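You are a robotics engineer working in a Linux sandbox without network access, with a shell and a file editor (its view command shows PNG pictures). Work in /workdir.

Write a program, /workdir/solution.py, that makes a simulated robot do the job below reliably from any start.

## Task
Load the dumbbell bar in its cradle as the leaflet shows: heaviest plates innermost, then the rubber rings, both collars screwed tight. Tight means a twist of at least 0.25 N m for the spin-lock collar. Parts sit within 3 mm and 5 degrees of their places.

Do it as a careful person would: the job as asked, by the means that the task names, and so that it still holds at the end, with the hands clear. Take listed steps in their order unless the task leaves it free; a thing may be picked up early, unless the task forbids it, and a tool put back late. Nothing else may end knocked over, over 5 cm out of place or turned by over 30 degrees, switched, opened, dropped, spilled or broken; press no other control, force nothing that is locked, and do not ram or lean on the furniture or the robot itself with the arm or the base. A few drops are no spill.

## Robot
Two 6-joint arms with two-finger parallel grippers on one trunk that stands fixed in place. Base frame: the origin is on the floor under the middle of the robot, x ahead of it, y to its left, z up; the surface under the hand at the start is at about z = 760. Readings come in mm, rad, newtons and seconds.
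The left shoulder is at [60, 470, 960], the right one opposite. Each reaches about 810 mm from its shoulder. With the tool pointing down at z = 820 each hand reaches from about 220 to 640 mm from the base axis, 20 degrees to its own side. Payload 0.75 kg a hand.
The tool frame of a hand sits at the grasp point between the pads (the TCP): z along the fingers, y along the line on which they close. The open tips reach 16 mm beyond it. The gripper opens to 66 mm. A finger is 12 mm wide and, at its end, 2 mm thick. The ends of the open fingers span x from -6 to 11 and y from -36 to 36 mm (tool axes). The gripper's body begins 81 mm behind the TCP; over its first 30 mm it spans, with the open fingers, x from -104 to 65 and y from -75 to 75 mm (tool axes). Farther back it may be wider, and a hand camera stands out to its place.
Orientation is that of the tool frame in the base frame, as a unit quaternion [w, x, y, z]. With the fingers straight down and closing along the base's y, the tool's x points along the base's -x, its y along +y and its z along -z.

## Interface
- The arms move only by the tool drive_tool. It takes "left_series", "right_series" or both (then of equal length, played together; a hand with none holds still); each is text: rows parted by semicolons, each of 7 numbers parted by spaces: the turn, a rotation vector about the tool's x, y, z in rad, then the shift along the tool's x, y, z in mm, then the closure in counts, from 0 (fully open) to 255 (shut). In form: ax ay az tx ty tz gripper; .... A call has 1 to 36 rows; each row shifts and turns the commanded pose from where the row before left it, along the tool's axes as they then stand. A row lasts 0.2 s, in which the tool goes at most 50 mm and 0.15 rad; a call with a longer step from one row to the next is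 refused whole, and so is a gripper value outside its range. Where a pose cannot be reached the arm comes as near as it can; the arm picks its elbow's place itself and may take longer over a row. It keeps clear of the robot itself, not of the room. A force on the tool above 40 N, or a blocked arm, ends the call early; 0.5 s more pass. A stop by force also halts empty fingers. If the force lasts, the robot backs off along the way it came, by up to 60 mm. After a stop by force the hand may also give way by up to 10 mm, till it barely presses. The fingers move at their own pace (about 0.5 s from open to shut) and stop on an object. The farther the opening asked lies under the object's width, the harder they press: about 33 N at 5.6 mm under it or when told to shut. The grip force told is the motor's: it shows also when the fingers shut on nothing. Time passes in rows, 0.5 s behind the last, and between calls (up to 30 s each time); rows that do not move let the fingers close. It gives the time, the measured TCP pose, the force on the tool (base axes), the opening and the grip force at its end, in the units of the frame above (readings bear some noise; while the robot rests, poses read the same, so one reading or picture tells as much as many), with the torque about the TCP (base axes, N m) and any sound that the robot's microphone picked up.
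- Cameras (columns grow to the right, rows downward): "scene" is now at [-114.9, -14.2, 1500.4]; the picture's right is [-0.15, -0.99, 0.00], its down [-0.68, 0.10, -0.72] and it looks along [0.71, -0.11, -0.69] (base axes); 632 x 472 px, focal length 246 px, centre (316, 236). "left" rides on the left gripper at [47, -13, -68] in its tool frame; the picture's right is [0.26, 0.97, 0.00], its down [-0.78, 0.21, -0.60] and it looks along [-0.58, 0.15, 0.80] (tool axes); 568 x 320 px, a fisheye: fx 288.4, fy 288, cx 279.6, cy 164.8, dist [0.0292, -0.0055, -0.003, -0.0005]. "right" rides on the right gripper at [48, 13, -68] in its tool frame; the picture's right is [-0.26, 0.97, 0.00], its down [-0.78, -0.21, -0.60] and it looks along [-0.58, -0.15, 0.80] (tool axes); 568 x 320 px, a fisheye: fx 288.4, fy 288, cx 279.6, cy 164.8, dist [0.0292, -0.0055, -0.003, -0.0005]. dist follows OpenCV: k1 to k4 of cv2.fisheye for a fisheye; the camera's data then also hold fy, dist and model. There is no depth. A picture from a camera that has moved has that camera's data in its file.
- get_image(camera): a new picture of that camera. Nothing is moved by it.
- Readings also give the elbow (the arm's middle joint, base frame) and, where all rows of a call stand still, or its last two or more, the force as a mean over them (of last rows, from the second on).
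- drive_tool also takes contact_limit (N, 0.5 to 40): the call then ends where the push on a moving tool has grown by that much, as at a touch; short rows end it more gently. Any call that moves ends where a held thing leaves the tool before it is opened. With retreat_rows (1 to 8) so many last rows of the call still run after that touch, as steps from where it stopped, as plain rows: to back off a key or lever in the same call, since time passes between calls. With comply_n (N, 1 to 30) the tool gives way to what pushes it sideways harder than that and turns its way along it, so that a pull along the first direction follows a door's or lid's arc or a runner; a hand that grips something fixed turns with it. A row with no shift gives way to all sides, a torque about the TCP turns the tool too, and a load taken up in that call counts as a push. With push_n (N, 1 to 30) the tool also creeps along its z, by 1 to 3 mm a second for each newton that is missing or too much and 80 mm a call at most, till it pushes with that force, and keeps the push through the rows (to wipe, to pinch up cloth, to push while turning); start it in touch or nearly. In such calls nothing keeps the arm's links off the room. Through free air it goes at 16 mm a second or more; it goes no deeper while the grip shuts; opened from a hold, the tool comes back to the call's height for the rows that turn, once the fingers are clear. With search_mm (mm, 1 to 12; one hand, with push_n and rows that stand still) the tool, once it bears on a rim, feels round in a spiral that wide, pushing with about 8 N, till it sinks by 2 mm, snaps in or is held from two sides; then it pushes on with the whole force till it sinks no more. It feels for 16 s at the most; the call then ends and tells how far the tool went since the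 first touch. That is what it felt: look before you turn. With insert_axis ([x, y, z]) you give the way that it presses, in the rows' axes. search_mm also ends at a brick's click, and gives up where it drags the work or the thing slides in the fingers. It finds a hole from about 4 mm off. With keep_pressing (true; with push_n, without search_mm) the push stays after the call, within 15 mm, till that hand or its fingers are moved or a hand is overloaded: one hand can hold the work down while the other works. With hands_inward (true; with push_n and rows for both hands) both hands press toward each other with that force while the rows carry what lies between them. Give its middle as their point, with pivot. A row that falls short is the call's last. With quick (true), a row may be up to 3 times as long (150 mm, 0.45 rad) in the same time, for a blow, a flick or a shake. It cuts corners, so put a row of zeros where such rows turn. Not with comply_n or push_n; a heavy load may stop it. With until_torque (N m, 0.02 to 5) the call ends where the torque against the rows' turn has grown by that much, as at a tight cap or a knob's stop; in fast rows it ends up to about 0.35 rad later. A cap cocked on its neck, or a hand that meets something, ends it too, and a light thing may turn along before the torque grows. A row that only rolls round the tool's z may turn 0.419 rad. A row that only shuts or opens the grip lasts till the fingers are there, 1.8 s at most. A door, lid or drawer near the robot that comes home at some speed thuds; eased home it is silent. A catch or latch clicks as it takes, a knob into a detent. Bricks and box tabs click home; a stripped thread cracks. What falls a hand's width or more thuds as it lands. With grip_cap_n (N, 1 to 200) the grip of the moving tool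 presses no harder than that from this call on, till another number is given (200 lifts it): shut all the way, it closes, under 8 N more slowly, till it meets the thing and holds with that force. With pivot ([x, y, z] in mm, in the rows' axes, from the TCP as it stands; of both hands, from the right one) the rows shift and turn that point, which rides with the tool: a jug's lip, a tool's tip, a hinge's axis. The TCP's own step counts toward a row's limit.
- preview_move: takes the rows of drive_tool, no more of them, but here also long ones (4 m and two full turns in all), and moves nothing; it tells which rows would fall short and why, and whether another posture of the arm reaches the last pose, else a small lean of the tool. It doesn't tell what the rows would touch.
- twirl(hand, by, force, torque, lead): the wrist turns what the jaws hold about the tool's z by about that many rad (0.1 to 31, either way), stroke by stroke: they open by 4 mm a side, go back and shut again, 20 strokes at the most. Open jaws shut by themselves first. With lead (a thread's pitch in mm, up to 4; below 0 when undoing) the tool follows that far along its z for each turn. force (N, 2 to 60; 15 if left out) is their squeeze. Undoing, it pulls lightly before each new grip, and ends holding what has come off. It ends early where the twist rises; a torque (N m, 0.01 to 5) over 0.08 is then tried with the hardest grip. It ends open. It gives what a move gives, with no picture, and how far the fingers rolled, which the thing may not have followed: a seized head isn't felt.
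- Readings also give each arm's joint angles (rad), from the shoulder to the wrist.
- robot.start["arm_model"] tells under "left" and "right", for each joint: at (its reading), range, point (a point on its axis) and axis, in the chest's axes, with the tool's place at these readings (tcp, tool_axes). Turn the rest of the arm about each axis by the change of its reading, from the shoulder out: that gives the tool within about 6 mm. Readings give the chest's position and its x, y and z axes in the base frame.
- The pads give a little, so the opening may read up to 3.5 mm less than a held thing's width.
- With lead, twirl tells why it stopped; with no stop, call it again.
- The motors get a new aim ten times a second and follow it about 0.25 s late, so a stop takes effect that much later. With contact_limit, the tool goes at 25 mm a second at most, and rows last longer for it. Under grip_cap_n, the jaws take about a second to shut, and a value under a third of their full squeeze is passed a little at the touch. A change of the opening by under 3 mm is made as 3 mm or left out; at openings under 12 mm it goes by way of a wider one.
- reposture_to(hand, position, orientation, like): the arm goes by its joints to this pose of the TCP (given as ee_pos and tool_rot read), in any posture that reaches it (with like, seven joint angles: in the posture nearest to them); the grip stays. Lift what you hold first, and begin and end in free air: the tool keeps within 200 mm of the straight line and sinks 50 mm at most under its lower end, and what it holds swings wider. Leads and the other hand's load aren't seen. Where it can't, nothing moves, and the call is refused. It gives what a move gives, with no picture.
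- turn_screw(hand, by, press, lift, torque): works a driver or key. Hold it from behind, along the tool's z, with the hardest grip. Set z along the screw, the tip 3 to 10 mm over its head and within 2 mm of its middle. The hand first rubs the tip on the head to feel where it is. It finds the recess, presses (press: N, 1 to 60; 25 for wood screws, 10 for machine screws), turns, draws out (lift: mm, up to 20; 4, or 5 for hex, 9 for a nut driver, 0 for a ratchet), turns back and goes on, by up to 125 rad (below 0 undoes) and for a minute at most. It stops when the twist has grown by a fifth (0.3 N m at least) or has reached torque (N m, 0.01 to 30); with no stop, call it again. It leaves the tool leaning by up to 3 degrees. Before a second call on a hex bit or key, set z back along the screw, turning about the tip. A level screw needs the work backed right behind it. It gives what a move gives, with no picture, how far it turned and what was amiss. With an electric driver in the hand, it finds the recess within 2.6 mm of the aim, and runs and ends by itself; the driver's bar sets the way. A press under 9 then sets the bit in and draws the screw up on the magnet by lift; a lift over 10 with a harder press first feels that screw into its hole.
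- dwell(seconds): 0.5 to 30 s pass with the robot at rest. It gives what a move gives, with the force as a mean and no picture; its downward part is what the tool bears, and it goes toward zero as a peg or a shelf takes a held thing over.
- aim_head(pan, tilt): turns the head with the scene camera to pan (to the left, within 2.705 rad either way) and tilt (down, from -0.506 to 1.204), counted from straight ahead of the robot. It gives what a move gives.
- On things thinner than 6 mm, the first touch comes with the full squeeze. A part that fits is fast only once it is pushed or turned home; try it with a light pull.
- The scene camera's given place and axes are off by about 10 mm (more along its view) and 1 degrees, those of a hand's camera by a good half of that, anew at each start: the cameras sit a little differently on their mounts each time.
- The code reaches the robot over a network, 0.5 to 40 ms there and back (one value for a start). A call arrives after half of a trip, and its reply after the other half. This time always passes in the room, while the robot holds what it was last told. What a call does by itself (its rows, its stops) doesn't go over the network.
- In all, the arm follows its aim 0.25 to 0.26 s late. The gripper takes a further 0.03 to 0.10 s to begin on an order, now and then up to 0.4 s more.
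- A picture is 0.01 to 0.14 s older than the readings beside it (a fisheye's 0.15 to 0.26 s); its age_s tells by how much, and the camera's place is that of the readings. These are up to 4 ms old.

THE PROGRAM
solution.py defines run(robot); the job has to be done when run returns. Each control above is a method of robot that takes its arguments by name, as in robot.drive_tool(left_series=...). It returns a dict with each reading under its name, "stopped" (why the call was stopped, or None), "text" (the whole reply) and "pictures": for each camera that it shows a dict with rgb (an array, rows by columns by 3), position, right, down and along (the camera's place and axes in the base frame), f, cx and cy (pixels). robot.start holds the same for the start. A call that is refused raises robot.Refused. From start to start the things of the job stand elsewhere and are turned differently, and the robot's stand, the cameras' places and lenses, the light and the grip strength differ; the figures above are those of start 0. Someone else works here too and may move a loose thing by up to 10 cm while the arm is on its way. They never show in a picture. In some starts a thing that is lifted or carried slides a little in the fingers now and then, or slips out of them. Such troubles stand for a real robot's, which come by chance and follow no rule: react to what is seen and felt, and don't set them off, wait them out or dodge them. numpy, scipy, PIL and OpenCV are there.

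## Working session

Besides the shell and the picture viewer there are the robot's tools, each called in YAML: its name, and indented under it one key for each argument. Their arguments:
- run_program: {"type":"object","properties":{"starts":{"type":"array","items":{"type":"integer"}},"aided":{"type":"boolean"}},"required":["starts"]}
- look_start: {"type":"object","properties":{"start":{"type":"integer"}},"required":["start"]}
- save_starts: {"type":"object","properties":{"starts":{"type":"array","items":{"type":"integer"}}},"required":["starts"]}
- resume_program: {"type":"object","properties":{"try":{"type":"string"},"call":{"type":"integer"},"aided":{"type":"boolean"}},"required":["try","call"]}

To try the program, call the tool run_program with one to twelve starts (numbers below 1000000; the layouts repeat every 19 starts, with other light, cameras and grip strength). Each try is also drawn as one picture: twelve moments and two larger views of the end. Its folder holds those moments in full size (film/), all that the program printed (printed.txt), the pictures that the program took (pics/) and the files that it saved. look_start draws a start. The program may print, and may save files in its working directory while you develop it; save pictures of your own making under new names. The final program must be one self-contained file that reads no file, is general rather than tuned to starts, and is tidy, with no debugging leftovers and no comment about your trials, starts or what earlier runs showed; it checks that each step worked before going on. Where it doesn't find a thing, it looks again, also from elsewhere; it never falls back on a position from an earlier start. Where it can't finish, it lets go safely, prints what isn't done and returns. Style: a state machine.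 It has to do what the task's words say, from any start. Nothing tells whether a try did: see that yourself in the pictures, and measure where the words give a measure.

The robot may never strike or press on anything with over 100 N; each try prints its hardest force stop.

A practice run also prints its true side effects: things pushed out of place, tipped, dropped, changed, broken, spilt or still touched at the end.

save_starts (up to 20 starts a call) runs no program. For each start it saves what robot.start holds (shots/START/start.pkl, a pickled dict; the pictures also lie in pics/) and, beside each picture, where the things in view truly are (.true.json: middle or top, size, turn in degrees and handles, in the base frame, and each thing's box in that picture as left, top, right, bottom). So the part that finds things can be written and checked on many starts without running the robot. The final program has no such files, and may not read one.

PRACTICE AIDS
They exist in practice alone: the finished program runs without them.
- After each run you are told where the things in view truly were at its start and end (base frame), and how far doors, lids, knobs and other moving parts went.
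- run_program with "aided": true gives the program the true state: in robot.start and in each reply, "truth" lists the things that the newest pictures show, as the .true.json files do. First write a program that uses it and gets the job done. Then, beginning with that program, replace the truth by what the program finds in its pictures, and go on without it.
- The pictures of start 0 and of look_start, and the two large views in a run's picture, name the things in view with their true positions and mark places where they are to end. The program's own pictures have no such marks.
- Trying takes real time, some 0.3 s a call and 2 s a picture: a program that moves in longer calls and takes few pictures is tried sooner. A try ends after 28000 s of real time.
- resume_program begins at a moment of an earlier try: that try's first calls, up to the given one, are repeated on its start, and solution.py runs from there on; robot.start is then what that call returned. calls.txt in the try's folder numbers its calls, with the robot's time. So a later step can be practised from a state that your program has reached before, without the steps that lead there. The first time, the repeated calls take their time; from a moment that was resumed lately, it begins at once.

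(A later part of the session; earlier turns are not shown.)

```bash
cd /workdir/dev; cat p4_job.py
```

```text
# ---------------------------------------------------------------- the job

FINGERTIPS = np.array([-1.8, 0.0, 16.0])    # the edge that leads when both fingers push
GAP = 4.0                 # between a part and the bar's tip before it is fed on
STROKE = 2 * np.pi / 3    # two lobes of the collar
SNUG, TIGHT = 0.2, 0.45   # N m as read, which includes about 0.1 N m of the wrist's own friction
TRIES = 6                 # troubles borne in one step


class Job:
    """The state machine. Each state is a method that returns the name of the next one."""

    def __init__(self, robot):
        self.cell = Cell(robot)
        self.eyes = Eyes(self.cell)
        self.ends = [End(Arm(self.cell, "left"), 1), End(Arm(self.cell, "right"), -1)]
        self.steps = [(end, kind) for kind in ORDER for end in self.ends]
        self.end, self.kind = self.steps[0]
        self.held = None      # the part in the hand, in the tool frame
        self.line = None      # where its middle is fed from, and the tool's axes for that
        self.troubles, self.trouble = 0, None
        self.state = "wake"

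    def advance(self):
        try:
            return getattr(self, self.state)()
        except (Trouble, np.linalg.LinAlgError, cv2.error) as trouble:
            self.troubles, self.trouble = self.troubles + 1, trouble
            print(f"Trouble in {self.state}: {trouble}")
            return "recover" if self.troubles <= TRIES else "give_up"

    @property
    def arm(self):
        return self.end.arm

    @property
    def part(self):
        """The step's part as last seen in its holder."""
        if self.kind not in self.end.waiting:
            raise Trouble(f"the {self.arm.name} holder has not been found")
        return self.end.waiting[self.kind]

    # -- moves that several states share

    def pitch_for(self, places, axis, spot, best=36):
        """The side grip, with the pitch nearest to `best`, in which the arm reaches these places with ease."""
        tools = [side_grip(axis, pitch) for pitch in sorted(range(5, 55, 5), key=lambda degrees: abs(degrees - best))]
        return min(tools, key=lambda tool: max(self.arm.strain(place, tool, spot) for place in places))

    @staticmethod
    def rise(arm):
        """Take an empty hand up above all the things."""
        at = arm.pose()[0]
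        missing = TABLE + 200 - at[2]
        if missing > 10:
            arm.shift((UP + 0.4 * unit(across(arm.chain.points[0] - at, UP))) * missing)

    def park(self, end):
        arm, place, tool = end.arm, np.array([300.0, end.side * 400.0, TABLE + 300]), side_grip(LEFT, 0)
        try:
            self.rise(arm)
            arm.move(place, tool, pace=38)
        except OutOfReach:
            arm.follow([arm.solve(place, tool, arm.chain.zero)])

    def slide(self, spot, tool, origin, direction, length, force, most):
        """Push from origin till `length` is covered or `most` newtons move nothing; gives the way covered."""
        arm, step = self.arm, 3.0
        covered = (arm.pose(spot)[0] - origin) @ direction
        for _ in range(50):
            if covered > length - 0.5 or force > most:
                break
            step = min(step, length - covered, max(length - covered - 2.0, 1.0))
            arm.press(origin + direction * (covered + step), tool, spot, direction * max(force, 0.01))
            before, covered = covered, (arm.pose(spot)[0] - origin) @ direction
            gain = covered - before
            if gain < max(0.8, 0.5 * step):
                force += max(1.0, 0.35 * force)
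            elif gain > step + 2.0:
                force = max(force - 1.0, 0.0)
            step = float(np.clip(gain * 1.5, 0.5, 7.0))
        return covered

    def feel_in(self, origin, tool):
        """Rub the held part round on the bar's tip till it sinks on; gives the origin of the line on which it did."""
        arm, inward = self.arm, -self.end.outward
        ahead = np.cross(inward, UP)
        arm.press(origin + inward * (GAP + 1.0), tool, arm.spot, inward * 0.01)
        for count in range(22):
            radius, angle = 1.05 * np.sqrt(max(count - 1, 0)), 2.4 * count
            line = origin + radius * (ahead * np.cos(angle) + UP * np.sin(angle))
            covered = (arm.pose(arm.spot)[0] - origin) @ inward
            arm.press(line + inward * (covered + 1.5), tool, arm.spot, inward * (1.5 if count < 2 else 3.0))
            way = arm.pose(arm.spot)[0] - origin
            if way @ inward > GAP + 5.5:
                return origin + across(way, inward)
        raise Trouble(f"the {self.kind.name} does not go onto the bar")

    def check_hold(self):
        """Feel and see how the part sits in the fingers; gives the picture."""
        if not self.gripping():
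            raise Trouble(f"the {self.kind.name} has left the fingers")
        view = self.eyes.look(self.arm)
        self.held = self.eyes.fit_held(view, self.held)
        self.arm.spot = self.held.centre
        return view

    def gripping(self):
        low, high = (44, 57) if self.kind is COLLAR else (self.kind.thickness - 3.5, self.kind.thickness + 3)
        return low < self.arm.width < high

    def holding(self):
        return self.held is not None and self.gripping()

    def over_slot(self):
        return norm((self.arm.pose(self.arm.spot)[0] - self.part.centre)[:2]) < 25

    def back_off(self):
        """Draw the held part off the bar, if it is on it or at its tip."""
        arm, end = self.arm, self.end
        at = arm.pose(arm.spot)[0]
        missing = BAR_HALF + self.kind.thickness / 2 + 30 - end.distance(at)
        if missing > 0 and norm(across(at - end.tip, end.outward)) < 40:
            arm.shift(end.outward * missing, pace=8)

    def set_down(self):
        at, tool = self.arm.pose(self.arm.spot)
        self.slide(self.arm.spot, tool, at, -UP, at[2] - TABLE, 1.0, 8.0)
        self.let_go()

    def withdraw(self):
        """Take the hand, which carries nothing, away from the things."""
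        arm = self.arm
        if arm.pose()[0][2] < TABLE + 185:
            self.let_go()
        arm.weight, arm.spot, self.held = 0.0, ORIGIN, None
        self.park(self.end)

    def let_go(self):
        """Open the fingers and draw them back the way they came."""
        arm, kind = self.arm, self.kind
        arm.weight, arm.spot, self.held = 0.0, ORIGIN, None
        arm.relax()
        arm.jaws(66 if kind is COLLAR else max(kind.thickness + 8, arm.width))
        arm.shift(-arm.pose()[1][:, 2] * (kind.radius + 25), pace=15)

    def see_bar(self, spread, slack, cradle=False):
        """Look at the bar's end with an empty hand, and check that its outermost part is on it."""
        end = self.end
        fit = self.eyes.fit_bar(self.eyes.look(self.arm), end, spread, slack, cradle)
        if end.loaded and fit.support(end.outermost.look) < 0.28:
            raise Trouble(f"the {end.outermost.name} does not show on the bar")

    # -- states: finding the way about

    def wake(self):
        for end in self.ends:
            end.arm.anchor()
            self.park(end)
            self.eyes.calibrate(end.arm)
        return "survey"

    def survey(self):
        pan, tilt = ((0.0, 0.8), (0.0, 0.65), (0.3, 0.8), (-0.3, 0.8), (0.0, 1.0))[self.troubles % 5]
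        self.cell.call("aim_head", pan=pan, tilt=tilt)
        self.eyes.survey(self.ends)
        return "sight_bar"

    def sight_bar(self):
        arm, end = self.arm, self.end
        arm.jaws(66, wait=False)
        tools = [fork_grip(end.outward, lean + 5 * (self.troubles % 3)) for lean in (10, 20, 30)]
        poses = [(end.point(BAR_HALF + 30) - tool[:, 2] * 110, tool) for tool in tools]
        arm.move(*min(poses, key=lambda pose: arm.strain(*pose)), pace=38)
        self.see_bar(15.0, 3.0, cradle=True)
        if end.outermost is COLLAR:
            return "take_collar"
        return "push" if end.loaded and (self.kind in end.loaded or end.slack > end.outermost.play + 6) else "find"

    def find(self):
        arm, end, kind = self.arm, self.end, self.kind
        arm.jaws(66, wait=False)
        for along in (0, 70, -70):
            centre = self.part.centre + end.row * along
            height = TABLE + 200 - centre[2]
            if kind is COLLAR:
                arm.move(centre + UP * height + end.row * 80, fork_grip(end.row, 15), pace=38)
            else:
                axis = rotation(UP * -end.side * np.radians(25 + 10 * (self.troubles % 2))) @ end.row * end.side
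                place = centre + height * (UP - 0.65 * np.cross(axis, UP))
                arm.move(place, self.pitch_for([place], axis, ORIGIN, best=10), pace=38)
            found = self.eyes.find(end, self.part)
            if found:
                end.note_found(found)
                return "grasp"
        raise Trouble(f"the {arm.name} {kind.name} is not to be seen")

    # -- states: fetching a part

    def grasp(self):
        arm, end, kind = self.arm, self.end, self.kind
        spot = np.array(kind.spot, float)
        if kind is COLLAR:
            hover, near = spot + [5, 0, 70], spot + [3, 0, 8]
            tool = fork_grip(self.part.normal, 30)
        else:
            hover, near = np.array([-5.0, end.side * 18.0, kind.radius + 50]), spot + [0, 0, 5]
            tool = self.pitch_for([self.part.centre], self.part.normal * end.side, spot)
            arm.jaws(kind.thickness + 28, wait=False)
        normal = tool.T @ self.part.normal
        arm.move(self.part.centre, tool, hover)
        end.waiting[kind] = self.eyes.refine(end, self.part, 8.0, 0.04)
        edge_on = end.on_floor(self.part) if kind is RING else None
        end.waiting[kind] = edge_on or self.part
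        tool = turn_onto(tool @ normal, self.part.normal) @ tool
        if kind is not COLLAR:
            arm.move(self.part.centre, tool, np.array([spot[0] - 8, 0, kind.radius + 28]), pace=15)
        arm.move(self.part.centre, tool, near, pace=12)
        end.waiting[kind] = self.eyes.refine(end, self.part, (0.8, 2.0, 0.8) if edge_on else 2.0, 0.015)
        arm.move(self.part.centre, tool, spot, pace=8, within=1.2)
        arm.jaws(0)
        if not self.gripping():
            raise Trouble(f"the fingers missed the {kind.name}")
        self.held = Part(kind, spot, normal)
        return "lift"

    def lift(self):
        arm = self.arm
        arm.weight, arm.spot = self.kind.mass * 9.81, self.held.centre
        tcp, tool = arm.pose()
        arm.shift(UP * 25, pace=8)
        try:
            self.check_hold()
        finally:
            self.end.foot = tcp + tool @ self.held.centre - UP * self.kind.radius
        if not self.held.well_held():
            raise Trouble(f"the {self.kind.name} has slid in the fingers")
        return "carry"

    def carry(self):
        arm, end, kind = self.arm, self.end, self.kind
        goal = end.point(BAR_HALF + kind.thickness / 2 + 40)
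        if kind is COLLAR:
            tool = fork_grip(end.outward, 30)
        else:
            tool = self.pitch_for([goal, end.point(BAR_HALF - 25)], end.outward * end.side, arm.spot)
        self.travel(goal + UP * (8, -2, -10)[self.troubles % 3], tool)
        self.line = goal, tool
        return "aim"

    def travel(self, goal, tool):
        """Carry the held part over the holder's rail and the bar's tip, and lower it to a place."""
        arm = self.arm
        at = arm.pose(arm.spot)[0]
        if norm((goal - at)[:2]) > 60:
            height = HOLDER_FLOOR + self.kind.radius + 98
            for place, axes in ((at, None), (goal, tool)):
                arm.move(across(place, UP) + UP * height, axes, arm.spot, pace=22)
        arm.move(goal, tool, arm.spot, pace=18)

    # -- states: putting it on the bar

    def aim(self):
        arm, end, kind = self.arm, self.end, self.kind
        for gap, spread, above in ((20.0, 11.0, 1.5), (GAP, 5.0, 0.0), (GAP, (2.2, 0.8, 2.2), 0.0)):
            self.eyes.fit_bar(self.check_hold(), end, spread, 1.0)
            at, tool = arm.pose(arm.spot)[0], self.line[1]
            tool = turn_onto(tool @ self.held.normal, end.axis) @ tool
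            along = (at - end.tip) @ end.axis
            origin = at - across(at - end.tip, end.axis) + end.outward * (gap + kind.thickness / 2 - along)
            self.line = origin, tool
            if norm(origin - at) > 1.0:
                arm.move(origin + UP * above, tool, arm.spot, pace=8, within=None if above else 1.0)
        return "thread"

    def thread(self):
        arm, end, kind = self.arm, self.end, self.kind
        origin, tool = self.line
        start = BAR_HALF + kind.thickness / 2 + GAP
        length = start - min(kind.home + kind.short + max(end.slack, 0) * (kind is not COLLAR), BAR_HALF - 7)
        while arm.chain.inverse(origin - end.outward * (length + 10), tool, arm.q, arm.spot) is None and length > 20:
            length -= 3
        covered = self.slide(arm.spot, tool, self.feel_in(origin, tool), -end.outward, length, 1.0, 6.0)
        arm.relax()
        if start - covered > BAR_HALF - 4.5 or not self.gripping():
            raise Trouble(f"the {kind.name} does not go far enough onto the bar")
        end.loaded[kind], end.roll = start - covered, 0.0
        self.let_go()
        if kind is COLLAR:
            return "sight_bar"
        arm.shift(UP * 40 + end.outward * 50)
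        return "push"

    def push(self):
        """Push the outermost part home with both fingertips astride the bar."""
        arm, end = self.arm, self.end
        kind, tool = end.outermost, fork_grip(end.outward, 45)
        arm.jaws(min(50, 1.6 * kind.radius), wait=False)
        arm.move(end.point(BAR_HALF + 45) + UP * 70, tool, FINGERTIPS)
        for attempt in range(4):
            arm.move(end.point(BAR_HALF + 25) + UP * 15, tool, FINGERTIPS, pace=20)
            self.see_bar(2.4 if attempt else 9.0, 3.0)
            if end.slack < kind.play + 1.0 + 0.4 * attempt:
                break
            if attempt == 3:
                raise Trouble(f"the {kind.name} stays {end.slack:.0f} mm from its place")
            tool = fork_grip(end.axis, 45)
            origin = end.point(end.loaded[kind] + kind.thickness / 2 + 5) + UP * 4
            arm.move(origin, tool, FINGERTIPS, pace=10, within=2)
            weight = sum(other.mass * 9.81 for other, distance in end.loaded.items() if distance > other.home + other.play + 1.7)
            covered = self.slide(FINGERTIPS, tool, origin, -end.outward, 5 + end.slack - kind.play, 1.5,
                                 3 + 0.35 * weight + 2 * attempt)
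            end.loaded[kind] -= max(covered - 5, 0)
            end.close_up()
        arm.shift(UP * 95 + end.outward * 20)
        return "step_done" if self.kind in end.loaded else "find"

    # -- states: screwing a collar

    def take_collar(self):
        arm, end = self.arm, self.end
        arm.move(end.point(BAR_HALF + 65) + UP * 100, fork_grip(end.outward, 45))
        arm.move(end.point(BAR_HALF + 60) + UP * 40, fork_grip(end.outward, 70), pace=15)
        self.see_bar(12.0, 1.5)
        arm.move(end.point(BAR_HALF + 40) + UP * 3, fork_grip(end.outward, 90), pace=10, within=2)
        self.see_bar(6.0, 1.5)
        arm.move(end.point(end.loaded[COLLAR] + 30), fork_grip(end.axis, 90), pace=8, within=1.5)
        self.see_bar(2.4, 1.0)
        return "screw"

    def screw(self):
        arm, end = self.arm, self.end
        first = rotation([0, 0, -STROKE if end.side > 0 else 0.0])
        for stroke in range(24):
            arm.move(end.point(end.loaded[COLLAR] + 11), fork_grip(end.axis, 90) @ first, pace=8, within=1.0)
            if stroke % 3 == 0:
                self.see_bar(1.5, 1.0)
                arm.move(end.point(end.loaded[COLLAR] + 11), fork_grip(end.axis, 90) @ first, within=1.0)
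            arm.jaws(0)
            if not self.gripping():
                raise Trouble("the fingers missed the collar")
            twist = self.turn_collar()
            arm.relax()
            arm.jaws(66)
            if twist >= TIGHT:
                self.see_bar(1.5, 1.0)
                if end.slack > 2.5:
                    raise Trouble(f"the collar is stiff {end.slack:.0f} mm from its place")
                arm.shift(end.outward * 55, pace=12)
                arm.move(end.point(BAR_HALF + 65) + UP * 30, fork_grip(end.outward, 75), pace=15)
                arm.move(end.point(BAR_HALF + 65) + UP * 110, fork_grip(end.outward, 45))
                return "step_done"
        raise Trouble("the collar does not come tight")

    def turn_collar(self):
        """One stroke with the collar in the fingers, ended early once it is tight; gives the last twist."""
        arm, end = self.arm, self.end
        q, angle, twist = arm.q, 0.0, 0.0
        while angle < STROKE - 1e-6 and twist < TIGHT:
            angle = min(angle + (STROKE / 6 if twist < SNUG else STROKE / 15), STROKE)
            twist = arm.roll(q, angle, -end.outward * 2.5)
        level, upward = square_axes(end.axis)
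        jaws = arm.pose()[1][:, 1]
        end.roll = np.arctan2(jaws @ upward, jaws @ level)
        end.loaded[COLLAR] = max(end.loaded[COLLAR] - THREAD_PITCH * angle / (2 * np.pi), COLLAR.home)
        end.close_up()
        return twist

    # -- states: ending a step, well or not

    def step_done(self):
        self.park(self.end)
        self.steps.pop(0)
        self.troubles = 0
        if not self.steps:
            print("Done: the bar is loaded and both collars are tight.")
            return None
        self.end, self.kind = self.steps[0]
        return "sight_bar"

    def recover(self):
        if self.holding():
            self.back_off()
            return "put_back" if self.over_slot() or self.troubles % 3 == 0 else "carry"
        self.withdraw()
        self.arm.anchor()
        return "survey" if len(self.eyes.mounts) == len(self.ends) else "wake"

    def put_back(self):
        """Stand the held part in its slot again."""
        arm, slot = self.arm, self.part
        tool = turn_onto(arm.pose()[1] @ self.held.normal, slot.normal) @ arm.pose()[1]
        if not self.over_slot():
            self.travel(slot.centre + UP * 50, tool)
        for aside in (0, 2, -2, 4, -4):
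            height = (arm.pose(arm.spot)[0] - slot.centre)[2]
            origin = slot.centre + slot.normal * aside + UP * height
            if self.slide(arm.spot, tool, origin, -UP, height + 2, 1.0, 8.0) > height - 4:
                break
        self.let_go()
        self.rise(arm)
        return "find"

    def give_up(self):
        """Let go safely: a held part goes back into its slot, or else down onto what is under it."""
        for action in (self.back_off, self.put_back, self.set_down):
            with suppress(Trouble):
                if self.holding():
                    action()
        with suppress(Trouble):
            self.withdraw()
        print(f"Stopped, as {self.trouble}. Not done: "
              + ", ".join(f"{end.arm.name} {kind.name}" for end, kind in self.steps))
        return None


def run(robot):
    job = Job(robot)
    while job.state:
        job.state = job.advance()
```

```bash
cd /workdir/dev; cat zz_dev.py replay.py tr.sh sheet.py vz.py
```

```text
# ================================================================ dev only
import pickle, io, time, traceback
np.set_printoptions(precision=1, suppress=True, linewidth=220)
_OUT = open('out.txt', 'w')
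def log(*a):
    _OUT.write(' '.join(str(x) for x in a) + '\n'); _OUT.flush()
class Tap:
    def __init__(s, robot, n=0):
        s.r = robot; s.start = robot.start; s.Refused = robot.Refused; s.n = n; s.log = []; s.tag = ''
        s.truth = robot.start.get('truth'); s.last = robot.start
    def __getattr__(s, name):
        f = getattr(s.r, name)
        def g(**k):
            s.n += 1
            rep = f(**k)
            if 'truth' in rep: s.truth = rep['truth']
            if 'left_ee_pos' in rep: s.last = rep
            e = {a: b for a, b in rep.items() if a != 'pictures'}
            if name == 'get_image':
                e['pic'] = {a: b for a, b in rep['pictures'][k['camera']].items() if a != 'rgb'}; e['read'] = {a: b for a, b in s.last.items() if a not in ('pictures', 'truth', 'text')}
            s.log.append(dict(n=s.n, name=name, args=k, tag=s.tag, rep=e))
            if rep.get('stopped'): log('!! stopped', s.n, rep['stopped'])
            for l in rep.get('text', '').split('\n'):
                if 'sound' in l.lower() or 'heard' in l.lower(): log('!! sound', s.n, l)
            return rep
        return g
def brief(job):
    T = job.cell.robot.truth
    if not T or job.end is None or job.end.tip is None: return ''
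    k = job.kind; name = {RING: 'rubber ring', COLLAR: 'spin-lock collar'}.get(k, 'change plate'); p = job.arm.pose()[0]
    c = [t for t in T if t['name'] == name and abs(t['size'][0] - 2 * k.radius) < 2]
    out = ''
    if c:
        t = min(c, key=lambda t: norm(t['centre'] - p)); out += f"| part {[int(v) for v in t['centre']]} y{t['yaw']:.0f} t{t['tilt']}"
    for nm in ('dumbbell bar', 'loading cradle', 'plate holder'):
        c = [t for t in T if t['name'] == nm]
        if c:
            t = min(c, key=lambda t: norm(t['centre'] - p)); out += f" {nm.split()[1]} {[int(v) for v in t['centre']]} y{t['yaw']:.0f} t{t['tilt']}"
    return out
DEBUG = None
FITS = []
_fo = fit_outlines
def fit_outlines(view, build, spread):
    f = _fo(view, build, spread); FITS.append(f); return f
def sup(f): return f'{f.support():.2f}/{len(f.hits)} ' + ' '.join(f'{l[:3]}{f.support(l):.2f}' for l in sorted(set(f.looks)))
def tpart(kind, p):
    T = JOB.cell.robot.truth or []; name = {RING: 'rubber ring', COLLAR: 'spin-lock collar'}.get(kind, 'change plate')
    c = [np.array(t['centre']) for t in T if t['name'] == name and abs(t['size'][0] - 2 * kind.radius) < 2]
    return min(c, key=lambda c: norm(c - p)) if c else np.full(3, np.nan)
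def tbar(end):
    b = [t for t in JOB.cell.robot.truth or [] if t['name'] == 'dumbbell bar']
    if not b: return np.full(3, np.nan), np.full(3, np.nan)
    a = np.radians(b[0]['yaw']); u = np.array([np.cos(a), np.sin(a), 0]); u *= np.sign(u[1]) * end.side
    return np.array(b[0]['centre']), u
VIS = []
def _light(x):
    import copy
    if isinstance(x, End): return ('End', {k: copy.deepcopy({kk.look: (_light(vv)) for kk, vv in v.items()} if isinstance(v, dict) else v) for k, v in vars(x).items() if k != 'arm'})
    if isinstance(x, Part): return ('Part', x.kind.look, x.centre.copy(), x.normal.copy())
    if isinstance(x, Fit): return ('Fit', x.values, x.support(), {l: x.support(l) for l in set(x.looks)})
    return None if isinstance(x, (Eyes, View)) else x
def wrap(cls, name, after, static=False):
    f = getattr(cls, name)
    def g(*a, **k):
        FITS.clear(); r = None; t = time.process_time()
        rec = None
        if cls is Eyes and name in ('find', 'refine', 'fit_held', 'fit_bar'):
            rec = dict(name=name, args=[_light(x) for x in a], kw=k, tag=JOB.cell.robot.tag); VIS.append(rec)
        try: r = f(*a, **k); return r
        finally:
            if rec: rec.update(n=JOB.cell.robot.n, out=_light(r), after=[_light(x) for x in a], cpu=time.process_time() - t)
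            try: after(r, *a)
            except Exception: log(traceback.format_exc())
    setattr(cls, name, staticmethod(g) if static else g)
def _part(nm): return lambda r, s, end, part, *a: log(f'   {nm} #{JOB.cell.robot.n}', 'NONE' if r is None else f'moved {r.centre - part.centre} err {r.centre - tpart(r.kind, r.centre)} n {r.normal * 57}', '|', ' ; '.join(sup(f) for f in FITS))
wrap(Eyes, 'find', _part('find')); wrap(Eyes, 'refine', _part('refine'))
wrap(Eyes, 'fit_held', lambda r, view, held: log(f'   held #{JOB.cell.robot.n} w={JOB.arm.width}', 'NONE' if r is None else f'{r.centre} n {(r.normal - held.normal) * 57} err {view.tcp + view.tool @ r.centre - tpart(r.kind, view.tcp)}', '|', ' ; '.join(sup(f) for f in FITS)), True)
def _bar(r, view, end, *a):
    B, u = tbar(end); f = FITS[-1]
    log(f'   bar #{JOB.cell.robot.n} {"NONE " if r is None else ""}moved {f.values[:3]} err {end.tip - B - u * BAR_HALF} ax {end.axis * 57} slack', np.array([d - k.home for k, d in end.loaded.items()]), 'true', np.array([(tpart(k, end.point(d)) - B) @ u - k.home for k, d in end.loaded.items()]), '|', sup(f))
wrap(Eyes, 'fit_bar', _bar, True)
wrap(Eyes, 'survey', lambda r, s, ends: log('   survey', [(e.tip, e.outward * 57, {k.look: p.centre for k, p in e.waiting.items()}) for e in ends if e.tip is not None]))
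wrap(Eyes, 'calibrate', lambda r, s, arm: log('   calib', [(f.values[:3], sup(f)) for f in [max(FITS[i:i + 7], key=lambda f: f.merit) for i in range(0, len(FITS), 7)]]))
wrap(Arm, 'press', lambda r, s, place, tool, spot, force: log(f'      press #{JOB.cell.robot.n} f={norm(force):.1f} d={JOB.end.distance(s.pose(spot)[0]):.1f} miss={s.pose(spot)[0] - place}', brief(JOB)))
wrap(Arm, 'roll', lambda r, s, q, angle, force: (r is None or r > 0.17 or angle > 2.09) and log(f'      roll #{JOB.cell.robot.n} {angle * 57.3:.0f} w={s.width} twist={r if r is None else round(r, 2)} lag={(s.aim - s.q)[5] * 1000:.0f} F={s.reading("ft_force")}', brief(JOB)))
class _P(pickle.Pickler):
    def persistent_id(s, o):
        if isinstance(o, type) and globals().get(o.__name__) is o: return ('cls', o.__name__)
        if isinstance(o, Tap): return ('tap',)
        if isinstance(o, Kind): return ('kind', ORDER.index(o))
def _dump(o):
    b = io.BytesIO(); _P(b).dump(o); return b.getvalue()
def _load(b, tap):
    class U(pickle.Unpickler):
        def persistent_load(s, i): return globals()[i[1]] if i[0] == 'cls' else tap if i[0] == 'tap' else ORDER[i[1]]
    return U(io.BytesIO(b)).load()
RESUME = None
def run(robot):
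    global JOB
    tap = Tap(robot); snaps = {}; t0 = time.time()
    if RESUME:
        tap.n = RESUME[1]
        job = _load(pickle.load(open(f'/workdir/runs/{RESUME[0]}/snaps.pkl', 'rb'))[RESUME[1]], tap)
        if 'left_ee_pos' in robot.start: job.cell.reply = robot.start
        tap.last = job.cell.reply
        if len(RESUME) > 2: job.state = RESUME[2]
    else: job = Job(tap)
    JOB = job
    try:
        while job.state:
            job.cell.reply = {k: v for k, v in job.cell.reply.items() if k != 'pictures'}
            snaps.setdefault(tap.n, _dump(job))
            log(f'== call {tap.n} t={job.cell.reply["time_s"]:.0f} real={time.time() - t0:.0f} {job.state}', job.end and job.end.arm.name, job.kind and job.kind.name)
            tap.tag = f'{job.state} {job.kind.name}'; job.state = job.advance()
            if job.state in ('recover', 'give_up'): log('!! TROUBLE', job.trouble, brief(job))
    except Exception:
        log(traceback.format_exc()); print('EXC', traceback.format_exc().splitlines()[-1])
    finally:
        log(f'== end call {tap.n} real={time.time() - t0:.0f}')
        pickle.dump(VIS, open('vis.pkl', 'wb')); pickle.dump(tap.log, open('log.pkl', 'wb')); pickle.dump(job.eyes.mounts, open('mounts.pkl', 'wb')); pickle.dump(snaps, open('snaps.pkl', 'wb'))
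import vz,sys,copy,time
from vz import *
LOOK={k.look:k for k in ORDER}
def heavy(x):
    if isinstance(x,tuple) and x and isinstance(x[0],str):
        if x[0]=='Part': return Part(LOOK[x[1]],x[2].copy(),x[3].copy())
        if x[0]=='End':
            e=End(None,x[1]['side'])
            for k,v in x[1].items(): setattr(e,k,{LOOK[a]:heavy(b) for a,b in v.items()} if isinstance(v,dict) else copy.deepcopy(v))
            return e
    return x
_c={}
def data(r):
    if r not in _c:
        d=rundir(r); _c[r]=({e['n']:e for e in pics(r)},pickle.load(open(d+'/mounts.pkl','rb')),pickle.load(open(d+'/vis.pkl','rb')) if os.path.exists(d+'/vis.pkl') else None)
    return _c[r]
def view_of(r,n):
    P,M,_=data(r); e=P[n]; v=HandView(picture(e),*M[e['cam']],e['rep']['read'][e['cam']+'_grip_width']); v.block(v.fingers); return v,e
LAST=[]
_fo=fit_outlines
def fo(v,b,s):
    f=_fo(v,b,s); LAST.append((f,np.vstack(DEBUG) if DEBUG else np.zeros((0,2)))); return f
vz.fit_outlines=fo
def redo(r,n):
    """repeat the vision calls made on picture n; gives view, list of (name,result)"""
    v,e=view_of(r,n); out=[]; LAST.clear()
    class E(Eyes):
        def look(s,arm): return v
    for rec in data(r)[2]:
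        if rec['n']!=n: continue
        a=[heavy(x) for x in rec['args']]
        try:
            if rec['name'] in('find','refine'):
                a[1].arm=type('A',(),dict(name=e['cam'])); res=getattr(E(None),rec['name'])(*a[1:],**rec['kw'])
            elif rec['name']=='fit_held': res=Eyes.fit_held(v,*a[1:])
            else: a[1].arm=type('A',(),dict(name=e['cam'])); Eyes.fit_bar(v,*a[1:],**rec['kw']); res=a[1]
        except Trouble as t: res=str(t)
        out.append((rec,res))
    return v,e,out
def sup(f): return f'{f.support():.2f}/{len(f.hits)} ' + ' '.join(f'{l[:3]}{f.support(l):.2f}' for l in sorted(set(f.looks)))
if __name__=='__main__':
    ims=[]
    for a in sys.argv[1:]:
        r,ns=a.split(':')
        for n in map(int,ns.split(',')):
            v,e,out=redo(r,n); print(r,n,e['tag'],[sup(f) for f,_ in LAST],[x if isinstance(x,str) else getattr(x,'centre',getattr(x,'tip',None)) for _,x in out])
            F=LAST if out[-1][0]['name']!='fit_bar' or len(out)==1 else [max(LAST[:-1],key=lambda x:x[0].support()),LAST[-1]]
            if out[-1][0]['name']!='fit_bar' and F: F=[max(F,key=lambda x:x[0].support())]
            ims.append(show(v,None,f'{r} {n} {e["tag"]}',1.4,None,np.vstack([np.zeros((0,2))]+[p for _,p in F]),np.concatenate([np.zeros(0,bool)]+[f.hits for f,_ in F])))
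    sheet(ims,2)
#!/bin/bash
# tr.sh run [context]  -> lines before each trouble
for d in "$@"; do echo "#### $d"; grep -v "      press" runs/$d/out.txt | grep -B${B:-3} '^!!' | cut -c1-${W:-220}; done
#!/usr/bin/env python3
"""sheet.py RUN regex cols scale [first last (call numbers)] -> view/a.png ; regex on 'cam tag'"""
import sys,cv2,numpy as np,re
sys.path.insert(0,'/workdir/dev')
from data import pics
run,rx,cols,sc=sys.argv[1],sys.argv[2],int(sys.argv[3]),float(sys.argv[4])
a,b=(int(sys.argv[5]),int(sys.argv[6])) if len(sys.argv)>5 else (0,1e9)
ims=[]
for r in run.split(','):
  for e in pics(r):
    if not(a<=e['n']<=b and re.search(rx,e['cam']+' '+e['tag'])): continue
    im=cv2.imread(e['file'])
    im=im[::-1,::-1].copy() if e['cam']!='scene' else im[60:380,32:600].copy()
    im=cv2.resize(im,None,fx=sc,fy=sc,interpolation=cv2.INTER_CUBIC if sc>1 else cv2.INTER_AREA)
    cv2.putText(im,f"{r} {e['n']} {e['cam'][0]} {e['tag']}",(4,14),0,0.45,(0,255,255),1); ims.append(im)
print(len(ims))
while len(ims)%cols: ims.append(np.zeros_like(ims[0]))
cv2.imwrite('/workdir/view/a.png',np.vstack([np.hstack(ims[i:i+cols]) for i in range(0,len(ims),cols)]))
import sys,os; sys.path.insert(0,'/workdir/dev')
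from data import *
from scipy.ndimage import gaussian_filter1d, maximum_filter1d, correlate1d
DEBUG=[]
def log(*a): pass
for f in ('p0_head','p1_motion','p2_things','p3a_fit','p3b_looks','p3c_eyes'):
    if os.path.exists(f'/workdir/dev/{f}.py'): exec(compile(open(f'/workdir/dev/{f}.py').read(),f+'.py','exec'))
np.set_printoptions(precision=1,suppress=True,linewidth=220)
def tool_pose(read,h): return np.array(read[h+'_ee_pos']), Rotation.from_quat(np.roll(read[h+'_tool_rot'],-1)).as_matrix()
def overlay(view,pts,text='',sc=1.0,flip=True,crop=None):
    im=cv2.resize(view.rgb[:,:,::-1].astype(np.uint8),None,fx=sc,fy=sc,interpolation=cv2.INTER_CUBIC if sc>=1 else cv2.INTER_AREA)
    for P in pts:
        for p in (P+0.5)*sc-0.5:
            x,y=int(round(p[0])),int(round(p[1]))
            if 0<=x<im.shape[1] and 0<=y<im.shape[0]: im[y,x]=(255,0,255); im[y,max(x-1,0)]=(255,255,0)
    if flip: im=im[::-1,::-1].copy()
    if crop: im=im[int(crop[1]*sc):int(crop[3]*sc),int(crop[0]*sc):int(crop[2]*sc)].copy()
    cv2.putText(im,text,(3,12),0,0.4,(0,255,255),1); return im
def sheet(ims,cols,name='a'):
    ims=list(ims)
    while len(ims)%cols: ims.append(np.zeros_like(ims[0]))
    cv2.imwrite(f'/workdir/view/{name}.png',np.vstack([np.hstack(ims[i:i+cols]) for i in range(0,len(ims),cols)]))
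_P,CAL=pickle.load(open('/workdir/dev/fing.pkl','rb'))
KIND={k.name:k for k in ORDER}
def startno(r): return int(rundir(r).split('start')[1])
def hview(e):
    v=View(picture(e)); h=e['cam']; p,R=tool_pose(e['rep']['read'],h); w=e['rep']['read'][h+'_grip_width']; c=CAL[(startno(e['run']),h)]
    Rot=rotation(R@c[3:]); v.axes=v.axes@Rot; v.origin=v.origin-Rot.T@R@c[:3]; v.p,v.R,v.w=p,R,w
    v.fingers=[Solid(p+c@R.T) for sec in (FINGER_END,FINGER_ROOT) for c in finger_corners(sec,w)]
    v.block(v.fingers); v.tcp,v.tool=p,R
    return v
def tkind(e):
    for k in ORDER:
        if e['tag'].endswith(' '+k.name): return k
def truth_part(e,k,p):
    name={RING:'rubber ring',COLLAR:'spin-lock collar'}.get(k,'change plate')
    c=[t for t in e['rep']['truth'] if t['name']==name and abs(t['size'][0]-2*k.radius)<2]
    return np.array(min(c,key=lambda t:norm(t['centre']-p))['centre']) if c else None
def truth_bar(e):
    b=[t for t in e['rep']['truth'] if t['name']=='dumbbell bar']
    if not b: return None
    b=b[0]; a=np.radians(b['yaw']); u=np.array([np.cos(a),np.sin(a),0]); u*=np.sign(u[1])*(1 if e['cam']=='left' else -1)
    B=np.array(b['centre']); loaded={}
    for k in ORDER:
        c=truth_part(e,k,B+u*110)
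        if c is not None and norm(across(c-B,u))<4 and 0<(c-B)@u<150: loaded[k]=(c-B)@u
    return B+u*BAR_HALF,u,loaded
RUNS=['012','014_start0','014_start2','014_start11','014_start13']
def select(rx,runs=RUNS):
    import re
    return [e for r in runs for e in pics(r) if e['cam']!='scene' and re.search(rx,e['cam']+' '+e['tag'])]
def with_G(keys,x,fn):
    old={k:G[k] for k in keys}
    for k,d in zip(keys,x): G[k]=old[k]+d
    try: return fn()
    finally: G.update(old)
def show(v,f,text='',sc=1.5,box=None,P=None,hits=None):
    P=np.vstack(DEBUG) if P is None else P; hits=f.hits if hits is None else hits
    im=overlay(v,[P[hits]],'',sc=sc,flip=False)
    for p in P[~hits]: cv2.circle(im,tuple(((p+.5)*sc-.5).round().astype(int)),1,(255,255,255),-1)
    if v.lens is not None: im=im[::-1,::-1]
    if box: im=im[:,int(box[0]*sc):int(box[1]*sc)]
    im=im.copy(); cv2.putText(im,text,(3,12),0,0.45,(0,255,255),1); return im
```

```bash
cd /workdir; B=4 W=260 dev/tr.sh 028_start6 028_start14 | head -150
```

```text
#### 028_start6
   find #534 moved [-1.3  6.8  2.8] err [16.9  7.3  2.3] n [ 4.7 56.7  3.1] | 0.73/86 bla0.89 met0.60 ; 0.48/86 bla0.20 met0.63 ; 0.43/58 bla0.29 met0.47
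== call 534 t=657 real=1020 grasp left rubber ring
   refine #536 moved [-14.8 -24.6   7.3] err [  2.1 -17.2   9.6] n [ 6.3 56.6  2.3] | 0.94/111 bla0.88 met0.95
   refine #539 NONE | 0.76/122 bla0.58 met0.95
!! TROUBLE the left rubber ring is no longer where it was | part [305, 247, 794] y161 t90 bar [474, 69, 850] y-90 t0 cradle [475, 70, 812] y-90 t0 holder [308, 270, 797] y-90 t0
--
   find #654 moved [-27.8  24.7   0.9] err [-10.4  28.1   1.4] n [ 4.1 56.8  3.2] | 0.56/132 chr0.56 ; 0.64/132 chr0.64 ; 0.55/143 chr0.54 met0.50
== call 654 t=819 real=1255 grasp left collar
   refine #656 moved [ -5.7 -20.   -7.9] err [-16.1   8.1  -6.5] n [ 6.2 56.6  2.2] | 0.64/145 chr0.61 met0.69
   refine #658 NONE | 0.26/153 chr0.25 met0.25
!! TROUBLE the left collar is no longer where it was | part [305, 339, 796] y-90 t90 bar [474, 69, 850] y-90 t0 cradle [475, 70, 812] y-90 t0 holder [308, 270, 797] y-90 t0
--
   find #670 moved [ 2.1 16.4  3. ] err [-14.   24.5  -3.5] n [ 5.3 56.6  4.1] | 0.71/132 chr0.71 ; 0.66/132 chr0.66 ; 0.45/143 chr0.45 met0.29
== call 670 t=843 real=1282 grasp left collar
   refine #672 moved [ -2.3 -17.8  -3.2] err [-16.3   6.7  -6.7] n [ 7.5 56.4  3.1] | 0.72/145 chr0.69 met0.81
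   refine #674 NONE | 0.22/153 chr0.22 met0.17
!! TROUBLE the left collar is no longer where it was | part [305, 339, 796] y-90 t90 bar [474, 69, 850] y-90 t0 cradle [475, 70, 812] y-90 t0 holder [308, 270, 797] y-90 t0
--
   find #686 moved [ 2.5 19.5  3.8] err [-13.8  26.2  -2.9] n [ 5.4 56.6  4.6] | 0.66/132 chr0.66 ; 0.65/132 chr0.65 ; 0.53/143 chr0.54 met0.29
== call 686 t=868 real=1310 grasp left collar
   refine #688 moved [ -2.  -18.   -3.6] err [-15.8   8.2  -6.5] n [ 7.2 56.4  3.2] | 0.65/144 chr0.62 met0.73
   refine #690 NONE | 0.17/153 chr0.16 met0.17
!! TROUBLE the left collar is no longer where it was | part [305, 339, 796] y-90 t90 bar [474, 69, 850] y-90 t0 cradle [475, 70, 812] y-90 t0 holder [308, 270, 797] y-90 t0
--
   find #702 moved [ 1.5 15.3  1.3] err [-14.3  23.5  -5.2] n [ 4.7 56.6  4.8] | 0.67/132 chr0.67 ; 0.64/132 chr0.64 ; 0.45/144 chr0.45 met0.33
== call 702 t=894 real=1339 grasp left collar
   refine #704 moved [ -1.5 -17.8  -1.9] err [-15.9   5.6  -7.1] n [ 7.1 56.5  3.4] | 0.74/145 chr0.72 met0.75
   refine #706 NONE | 0.20/154 chr0.20 met0.16
!! TROUBLE the left collar is no longer where it was | part [305, 339, 796] y-90 t90 bar [474, 69, 850] y-90 t0 cradle [475, 70, 812] y-90 t0 holder [308, 270, 797] y-90 t0
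--
   bar #1039 moved [-1.1 -0.1 -0.3] err [  5.1 -12.3   8.6] ax [ -3.1 -56.9  -1.7] slack [-3.   2.8  5.9  5.6  7.8] true [ 7.  11.  14.  16.  16.5] | 0.73/185 blu0.91 gre0.92 met0.29 red0.79 yel0.93
== call 1040 t=1362 real=2139 thread right collar
== call 1053 t=1373 real=2178 sight_bar right collar
   bar #1055 moved [-6.2  8.8 -1.3] err [-1.1 -3.5  7.3] ax [ -1.8 -56.8  -4. ] slack [-2.1  2.   5.1  6.1  6.2  9.6] true [ 7.  11.  14.  15.  16.5 51. ] | 0.68/640 bla0.58 blu0.94 chr0.17 gre0.91 met0.68 red0.87 yel0.95
!! TROUBLE the collar does not show on the bar | part [476, -115, 770] y95 t180 bar [477, 66, 850] y-90 t2 cradle [476, 68, 812] y-90 t0 holder [302, -128, 797] y-87 t0
--
== call 1057 t=1384 real=2192 survey right collar
   survey [(array([460.4, 228.2, 838.8]), array([ 0.6, 57. ,  0. ]), {'red': array([320.9, 276.8, 840.6]), 'blue': array([318.1, 142.3, 832.9]), 'yellow': array([330. , 373.9, 817.2]), 'green': array([313.8, 187.9, 809.5]), 'black': array([309.4, 230.2, 800.7]
== call 1059 t=1385 real=2194 sight_bar right collar
   bar #1061 moved [ 9.7 -4.3  1.7] err [-0.3 -5.6  7.9] ax [ -2.1 -56.8  -4.1] slack [-3.5  0.5  3.6  4.5  4.7 12.6] true [ 7.  11.  14.  15.  16.5 51. ] | 0.69/672 bla0.61 blu0.96 chr0.21 gre0.94 met0.66 red0.90 yel0.94
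!! TROUBLE the collar does not show on the bar | part [476, -115, 770] y95 t180 bar [477, 66, 850] y-90 t2 cradle [476, 68, 812] y-90 t0 holder [302, -128, 797] y-87 t0
--
== call 1063 t=1398 real=2208 survey right collar
   survey [(array([466.4, 222. , 838.9]), array([ 1.2, 57. ,  0. ]), {'red': array([320.9, 276.8, 840.6]), 'blue': array([318.1, 142.3, 832.9]), 'yellow': array([330. , 373.9, 817.2]), 'green': array([313.8, 187.9, 809.5]), 'black': array([309.4, 230.2, 800.7]
== call 1065 t=1399 real=2210 sight_bar right collar
   bar #1067 moved [-0.9  4.1  2. ] err [ 2.  -7.6 10. ] ax [ -2.2 -56.8  -4.2] slack [-5.1 -0.9  2.   2.5  2.6 11. ] true [ 7.  11.  14.  15.  16.5 51. ] | 0.70/650 bla0.51 blu0.94 chr0.16 gre0.94 met0.75 red0.96 yel0.96
!! TROUBLE the collar does not show on the bar | part [476, -115, 770] y95 t180 bar [477, 66, 850] y-90 t2 cradle [476, 68, 812] y-90 t0 holder [302, -128, 797] y-87 t0
--
== call 1069 t=1411 real=2223 survey right collar
   survey [(array([466.3, 231.7, 839. ]), array([ 0.7, 57. ,  0. ]), {'red': array([320.9, 276.8, 840.6]), 'blue': array([318.1, 142.3, 832.9]), 'yellow': array([330. , 373.9, 817.2]), 'green': array([313.8, 187.9, 809.5]), 'black': array([309.4, 230.2, 800.7]
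== call 1071 t=1412 real=2225 sight_bar right collar
   bar #1073 moved [-5.4 -3.8 -2.6] err [-1.3 -1.8  7.4] ax [ -1.8 -56.8  -4.2] slack [-1.8  2.4  5.5  6.4  6.6  9.5] true [ 7.  11.  14.  15.  16.5 51. ] | 0.70/653 bla0.59 blu0.96 chr0.19 gre0.94 met0.72 red0.88 yel0.96
!! TROUBLE the collar does not show on the bar | part [476, -115, 770] y95 t180 bar [477, 66, 850] y-90 t2 cradle [476, 68, 812] y-90 t0 holder [302, -128, 797] y-87 t0
--
      roll #1103 120 w=48.8 twist=0.12 lag=16 F=[3.6, 1.4, 0.1] | part [476, -115, 770] y95 t180 bar [477, 66, 850] y-90 t0 cradle [476, 68, 812] y-90 t0 holder [302, -128, 797] y-87 t0
      roll #1113 120 w=48.8 twist=0.11 lag=10 F=[3.2, -0.5, 0.4] | part [476, -115, 770] y95 t180 bar [477, 66, 850] y-91 t0 cradle [476, 68, 812] y-90 t0 holder [302, -128, 797] y-87 t0
      roll #1125 120 w=48.8 twist=0.05 lag=5 F=[3.7, 0.2, -0.4] | part [476, -115, 770] y95 t180 bar [477, 66, 850] y-91 t0 cradle [476, 68, 812] y-90 t0 holder [302, -128, 797] y-87 t0
   bar #1131 moved [-1.  -5.6 -1.2] err [ 15.7 -15.6   5.2] ax [ -3.6 -56.9  -1.8] slack [3.4 4.6 5.  4.5 4.2 0.8] true [ 6.  10.  10.  11.  12.5 51. ] | 0.56/368 bla0.76 blu0.94 chr0.22 gre0.94 met0.17 red0.35 yel0.95
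!! TROUBLE the collar does not show on the bar | part [476, -115, 770] y95 t180 bar [477, 66, 850] y-91 t0 cradle [476, 68, 812] y-90 t0 holder [302, -128, 797] y-87 t0
--
   bar #1147 moved [ 2.7 -2.2 -1.7] err [ 17.9 -10.    8.3] ax [ -4.4 -56.8  -0.8] slack [ 6.7  9.6 11.1 10.7  4.2  0.8] true [ 6.  10.  10.  11.  12.5 51. ] | 0.84/510 blu0.97 chr0.44 gre0.94 met0.89 red0.83 yel0.97
   bar #1149 moved [-1.2 -0.2 -1.6] err [ 16.7 -10.3   6.7] ax [ -4.4 -56.8  -1.1] slack [ 7.2 10.6 10.7 10.8  4.2  4. ] true [ 6.  10.  10.  11.  12.5 51. ] | 0.74/424 bla0.00 blu0.88 chr0.38 gre0.92 met0.81 red0.40 yel0.96
== call 1149 t=1541 real=2488 screw right collar
   bar #1153 moved [-1.   0.1 -0. ] err [ 15.7 -10.1   6.7] ax [ -4.1 -56.8  -1.2] slack [ 7.2 10.3 11.1 10.8  4.5  4.7] true [ 6.  10.  10.  11.  12.5 51. ] | 0.70/355 bla0.80 blu0.94 chr0.24 gre0.92 met0.84 yel0.94
!! TROUBLE the collar does not show on the bar | part [476, -115, 770] y95 t180 bar [477, 66, 850] y-91 t0 cradle [476, 68, 812] y-90 t0 holder [302, -128, 797] y-87 t0
--
      roll #1186 120 w=48.8 twist=0.07 lag=2 F=[4.9, 0.9, -4.9] | part [476, -115, 770] y95 t180 bar [476, 66, 850] y-91 t0 cradle [476, 68, 812] y-90 t0 holder [302, -128, 797] y-87 t0
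      roll #1197 120 w=48.5 twist=0.07 lag=4 F=[3.6, 0.2, -0.3] | part [476, -115, 770] y95 t180 bar [476, 66, 850] y-91 t0 cradle [476, 68, 812] y-90 t0 holder [302, -128, 797] y-87 t0
      roll #1210 120 w=48.5 twist=0.02 lag=-3 F=[-0.4, -3.2, 1.0] | part [476, -115, 770] y95 t180 bar [476, 66, 850] y-91 t0 cradle [476, 68, 812] y-90 t0 holder [302, -128, 797] y-87 t0
   bar #1215 moved [-1.4 -5.  -1.1] err [ 15.3 -15.4   5.3] ax [ -5.  -56.8  -1.7] slack [2.2 4.1 4.6 3.9 3.6 0.6] true [ 6.   9.   9.   9.   9.5 51. ] | 0.60/368 bla0.80 blu0.94 chr0.25 gre0.92 met0.19 red0.71 yel0.95
!! TROUBLE the collar does not show on the bar | part [476, -115, 770] y95 t180 bar [476, 66, 850] y-91 t0 cradle [476, 68, 812] y-90 t0 holder [302, -128, 797] y-87 t0
#### 028_start14
   refine #501 moved [ 7.9  4.8 -3. ] err [ 3.4 -5.  -1.6] n [  4.2 -56.8   1.2] | 0.77/104 bla0.92 met0.58
   refine #504 moved [-2.2 -1.  -2. ] err [ 4.  -6.  -0.4] n [  4.  -56.8   1.6] | 0.72/128 bla0.88 met0.46
== call 508 t=673 real=1008 lift right rubber ring
   held #510 w=4.4 [ 5.6  1.1 66.7] n [ 0.1  0.  -0.7] err [  6.7  -5.1 -35.2] | 0.43/135 bla0.54 met0.25 ; 0.40/132 bla0.51 met0.23 ; 0.39/129 bla0.53 met0.18 ; 0.37/115 bla0.31 met0.42 ; 0.54/112 bla0.44 met0.61
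!! TROUBLE the rubber ring has slid in the fingers | part [305, -213, 820] y89 t91 bar [474, -80, 850] y-90 t0 cradle [475, -80, 812] y-90 t0 holder [308, -281, 797] y-90 t0
--
   bar #533 moved [ 1.2 -0.4  1.8] err [ 0.5 -4.  -1. ] ax [  3.2 -56.8   2.8] slack [1.7 3.4 3.7 4.4] true [2. 3. 3. 4.] | 0.82/229 gre0.92 met0.88 rib0.68 thr0.62 yel0.91
   held #535 w=4.4 [ 1.8 -1.4 42.7] n [-0.3  0.   0.9] err [ 7.2 -4.5 -6.9] | 0.41/132 bla0.60 met0.12 ; 0.41/131 bla0.61 met0.11 ; 0.47/126 bla0.60 met0.26 ; 0.32/114 bla0.31 met0.32 ; 0.25/88 bla0.08 met0.43
   bar #535 moved [1.6 0.6 0.5] err [ 2.1 -3.4 -0.5] ax [  3.3 -56.8   3. ] slack [1.7 3.6 3.5 4.5] true [2. 3. 3. 4.] | 0.88/234 blu0.91 gre0.93 met0.85 rib0.78 thr0.68 yel0.90
== call 538 t=711 real=1064 thread right rubber ring
!! TROUBLE the rubber ring does not go onto the bar | part [471, -230, 856] y-156 t88 bar [474, -80, 850] y-90 t0 cradle [475, -80, 812] y-90 t0 holder [308, -281, 797] y-90 t0
--
   bar #566 moved [1.7 0.  1.5] err [ 1.  -3.4 -1. ] ax [  3.4 -56.8   3. ] slack [1.7 4.  3.6 4.5] true [1. 3. 3. 4.] | 0.84/237 gre0.93 met0.85 rib0.72 thr0.68 yel0.90
   held #569 w=4.4 [ 2.  -2.5 47.4] n [-0.5  0.   1.1] err [  9.8  -6.1 -12.9] | 0.44/131 bla0.62 met0.16 ; 0.47/128 bla0.57 met0.30 ; 0.48/125 bla0.55 met0.37 ; 0.51/123 bla0.60 met0.37 ; 0.26/92 bla0.10 met0.42
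   bar #569 moved [1.3 0.2 0.6] err [ 2.2 -3.2 -0.5] ax [  3.5 -56.8   3.1] slack [1.7 3.6 3.6 4.6] true [1. 3. 3. 4.] | 0.86/234 blu0.91 gre0.92 met0.76 rib0.76 thr0.70 yel0.90
== call 571 t=742 real=1144 thread right rubber ring
!! TROUBLE the rubber ring does not go onto the bar | part [468, -230, 862] y-150 t86 bar [474, -80, 850] y-90 t0 cradle [475, -80, 812] y-90 t0 holder [308, -281, 797] y-90 t0
--
== call 615 t=781 real=1221 find right rubber ring
   find #617 NONE | 0.53/86 bla0.11 met0.75 ; 0.52/86 bla0.06 met0.77 ; 0.32/60 bla0.04 met0.47 ; 0.42/86 bla0.29 met0.47 ; 0.63/86 bla0.26 met0.82
   find #619 NONE | 0.56/86 bla0.23 met0.74 ; 0.43/86 bla0.29 met0.49 ; 0.58/86 bla0.34 met0.70 ; 0.63/24 bla0.53 met0.60 ; 0.39/20 bla0.15 met0.54
   find #621 NONE | 0.65/86 bla0.37 met0.79 ; 0.60/86 bla0.37 met0.70 ; 0.44/86 bla0.14 met0.60 ; 0.65/86 bla0.17 met0.91 ; 0.53/14 bla0.20 met0.70
!! TROUBLE the right rubber ring is not to be seen | part [294, -234, 787] y90 t172 bar [474, -80, 850] y-90 t0 cradle [475, -80, 812] y-90 t0 holder [308, -281, 797] y-90 t0
--
== call 627 t=795 real=1245 find right rubber ring
   find #629 NONE | 0.69/86 bla0.34 met0.86 ; 0.45/86 bla0.20 met0.58 ; 0.19/61 bla0.00 met0.29 ; 0.49/86 bla0.23 met0.63 ; 0.43/86 bla0.11 met0.60
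   find #631 NONE | 0.53/86 bla0.34 met0.61 ; 0.40/86 bla0.31 met0.44 ; 0.66/86 bla0.17 met0.93 ; 0.31/48 bla0.05 met0.47 ; 0.16/42 bla0.00 met0.24
   find #633 NONE | 0.72/86 bla0.31 met0.93 ; 0.78/86 bla0.46 met0.93 ; 0.73/86 bla0.31 met0.95 ; 0.16/71 bla0.00 met0.24 ; 0.53/86 bla0.11 met0.75
!! TROUBLE the right rubber ring is not to be seen | part [294, -234, 787] y90 t172 bar [474, -80, 850] y-90 t0 cradle [475, -80, 812] y-90 t0 holder [308, -281, 797] y-90 t0
--
== call 639 t=815 real=1273 find right rubber ring
   find #641 NONE | 0.66/86 bla0.20 met0.91 ; 0.44/86 bla0.09 met0.63 ; 0.32/25 bla0.14 met0.41 ; 0.49/86 bla0.26 met0.61 ; 0.00/11 bla0.00 met0.00
   find #643 NONE | 0.52/86 bla0.20 met0.68 ; 0.46/86 bla0.26 met0.56 ; 0.63/86 bla0.40 met0.74 ; 0.61/20 bla0.43 met0.67 ; 0.33/57 bla0.00 met0.54
   find #645 NONE | 0.65/86 bla0.37 met0.79 ; 0.61/86 bla0.37 met0.72 ; 0.52/86 bla0.40 met0.56 ; 0.51/86 bla0.14 met0.70
!! TROUBLE the right rubber ring is not to be seen | part [294, -234, 787] y90 t172 bar [474, -80, 850] y-90 t0 cradle [475, -80, 812] y-90 t0 holder [308, -281, 797] y-90 t0
--
== call 651 t=834 real=1299 find right rubber ring
   find #653 NONE | 0.67/86 bla0.34 met0.84 ; 0.52/86 bla0.11 met0.74 ; 0.28/47 bla0.00 met0.44 ; 0.44/86 bla0.17 met0.58 ; 0.39/86 bla0.09 met0.56
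   find #655 NONE | 0.56/86 bla0.31 met0.68 ; 0.42/86 bla0.17 met0.54 ; 0.74/86 bla0.34 met0.95 ; 0.22/48 bla0.05 met0.31 ; 0.28/29 bla0.21 met0.29
   find #657 NONE | 0.67/86 bla0.37 met0.82 ; 0.78/86 bla0.43 met0.95 ; 0.47/86 bla0.17 met0.63 ; 0.13/66 bla0.00 met0.20 ; 0.54/86 bla0.11 met0.77
!! TROUBLE the right rubber ring is not to be seen | part [294, -234, 787] y90 t172 bar [474, -80, 850] y-90 t0 cradle [475, -80, 812] y-90 t0 holder [308, -281, 797] y-90 t0
```

```bash
cd /workdir; cat dev/data.py; ls runs | tail -30; du -sh runs; df -h . | tail -1
```

```text
import glob,pickle,os,cv2
def rundir(r): return glob.glob(f'/workdir/runs/{r}*')[0]
def load(r): return pickle.load(open(rundir(r)+'/log.pkl','rb'))
def pics(r):
    d=rundir(r); f=sorted((x for x in glob.glob(d+'/pics/*.png') if not os.path.basename(x).startswith('000_')),key=lambda x:int(os.path.basename(x).split('_')[0]))
    L=[e for e in load(r) if e['name']=='get_image']
    if len(f)!=len(L): print('count mismatch',len(f),len(L)); f=f[-len(L):] if len(f)>len(L) else f
    for e,x in zip(L,f): e['file']=x; e['cam']=e['args']['camera']; e['run']=r
    return L[:len(f)]
def picture(e):
    p=dict(e['rep']['pic']); p['rgb']=cv2.imread(e['file'])[:,:,::-1].copy(); return p
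019_start0
020_start0
021_start0
022_start0
023_start0
024_start0
025_start0
025_start1
025_start11
025_start13
025_start14
025_start2
025_start3
025_start4
025_start5
025_start6
025_start7
025_start8
028_start0
028_start1
028_start11
028_start13
028_start14
028_start17
028_start2
028_start3
028_start4
028_start5
028_start6
028_start7
1.3G	runs
/dev/vda        252G  2.9G   79G   4% /
```

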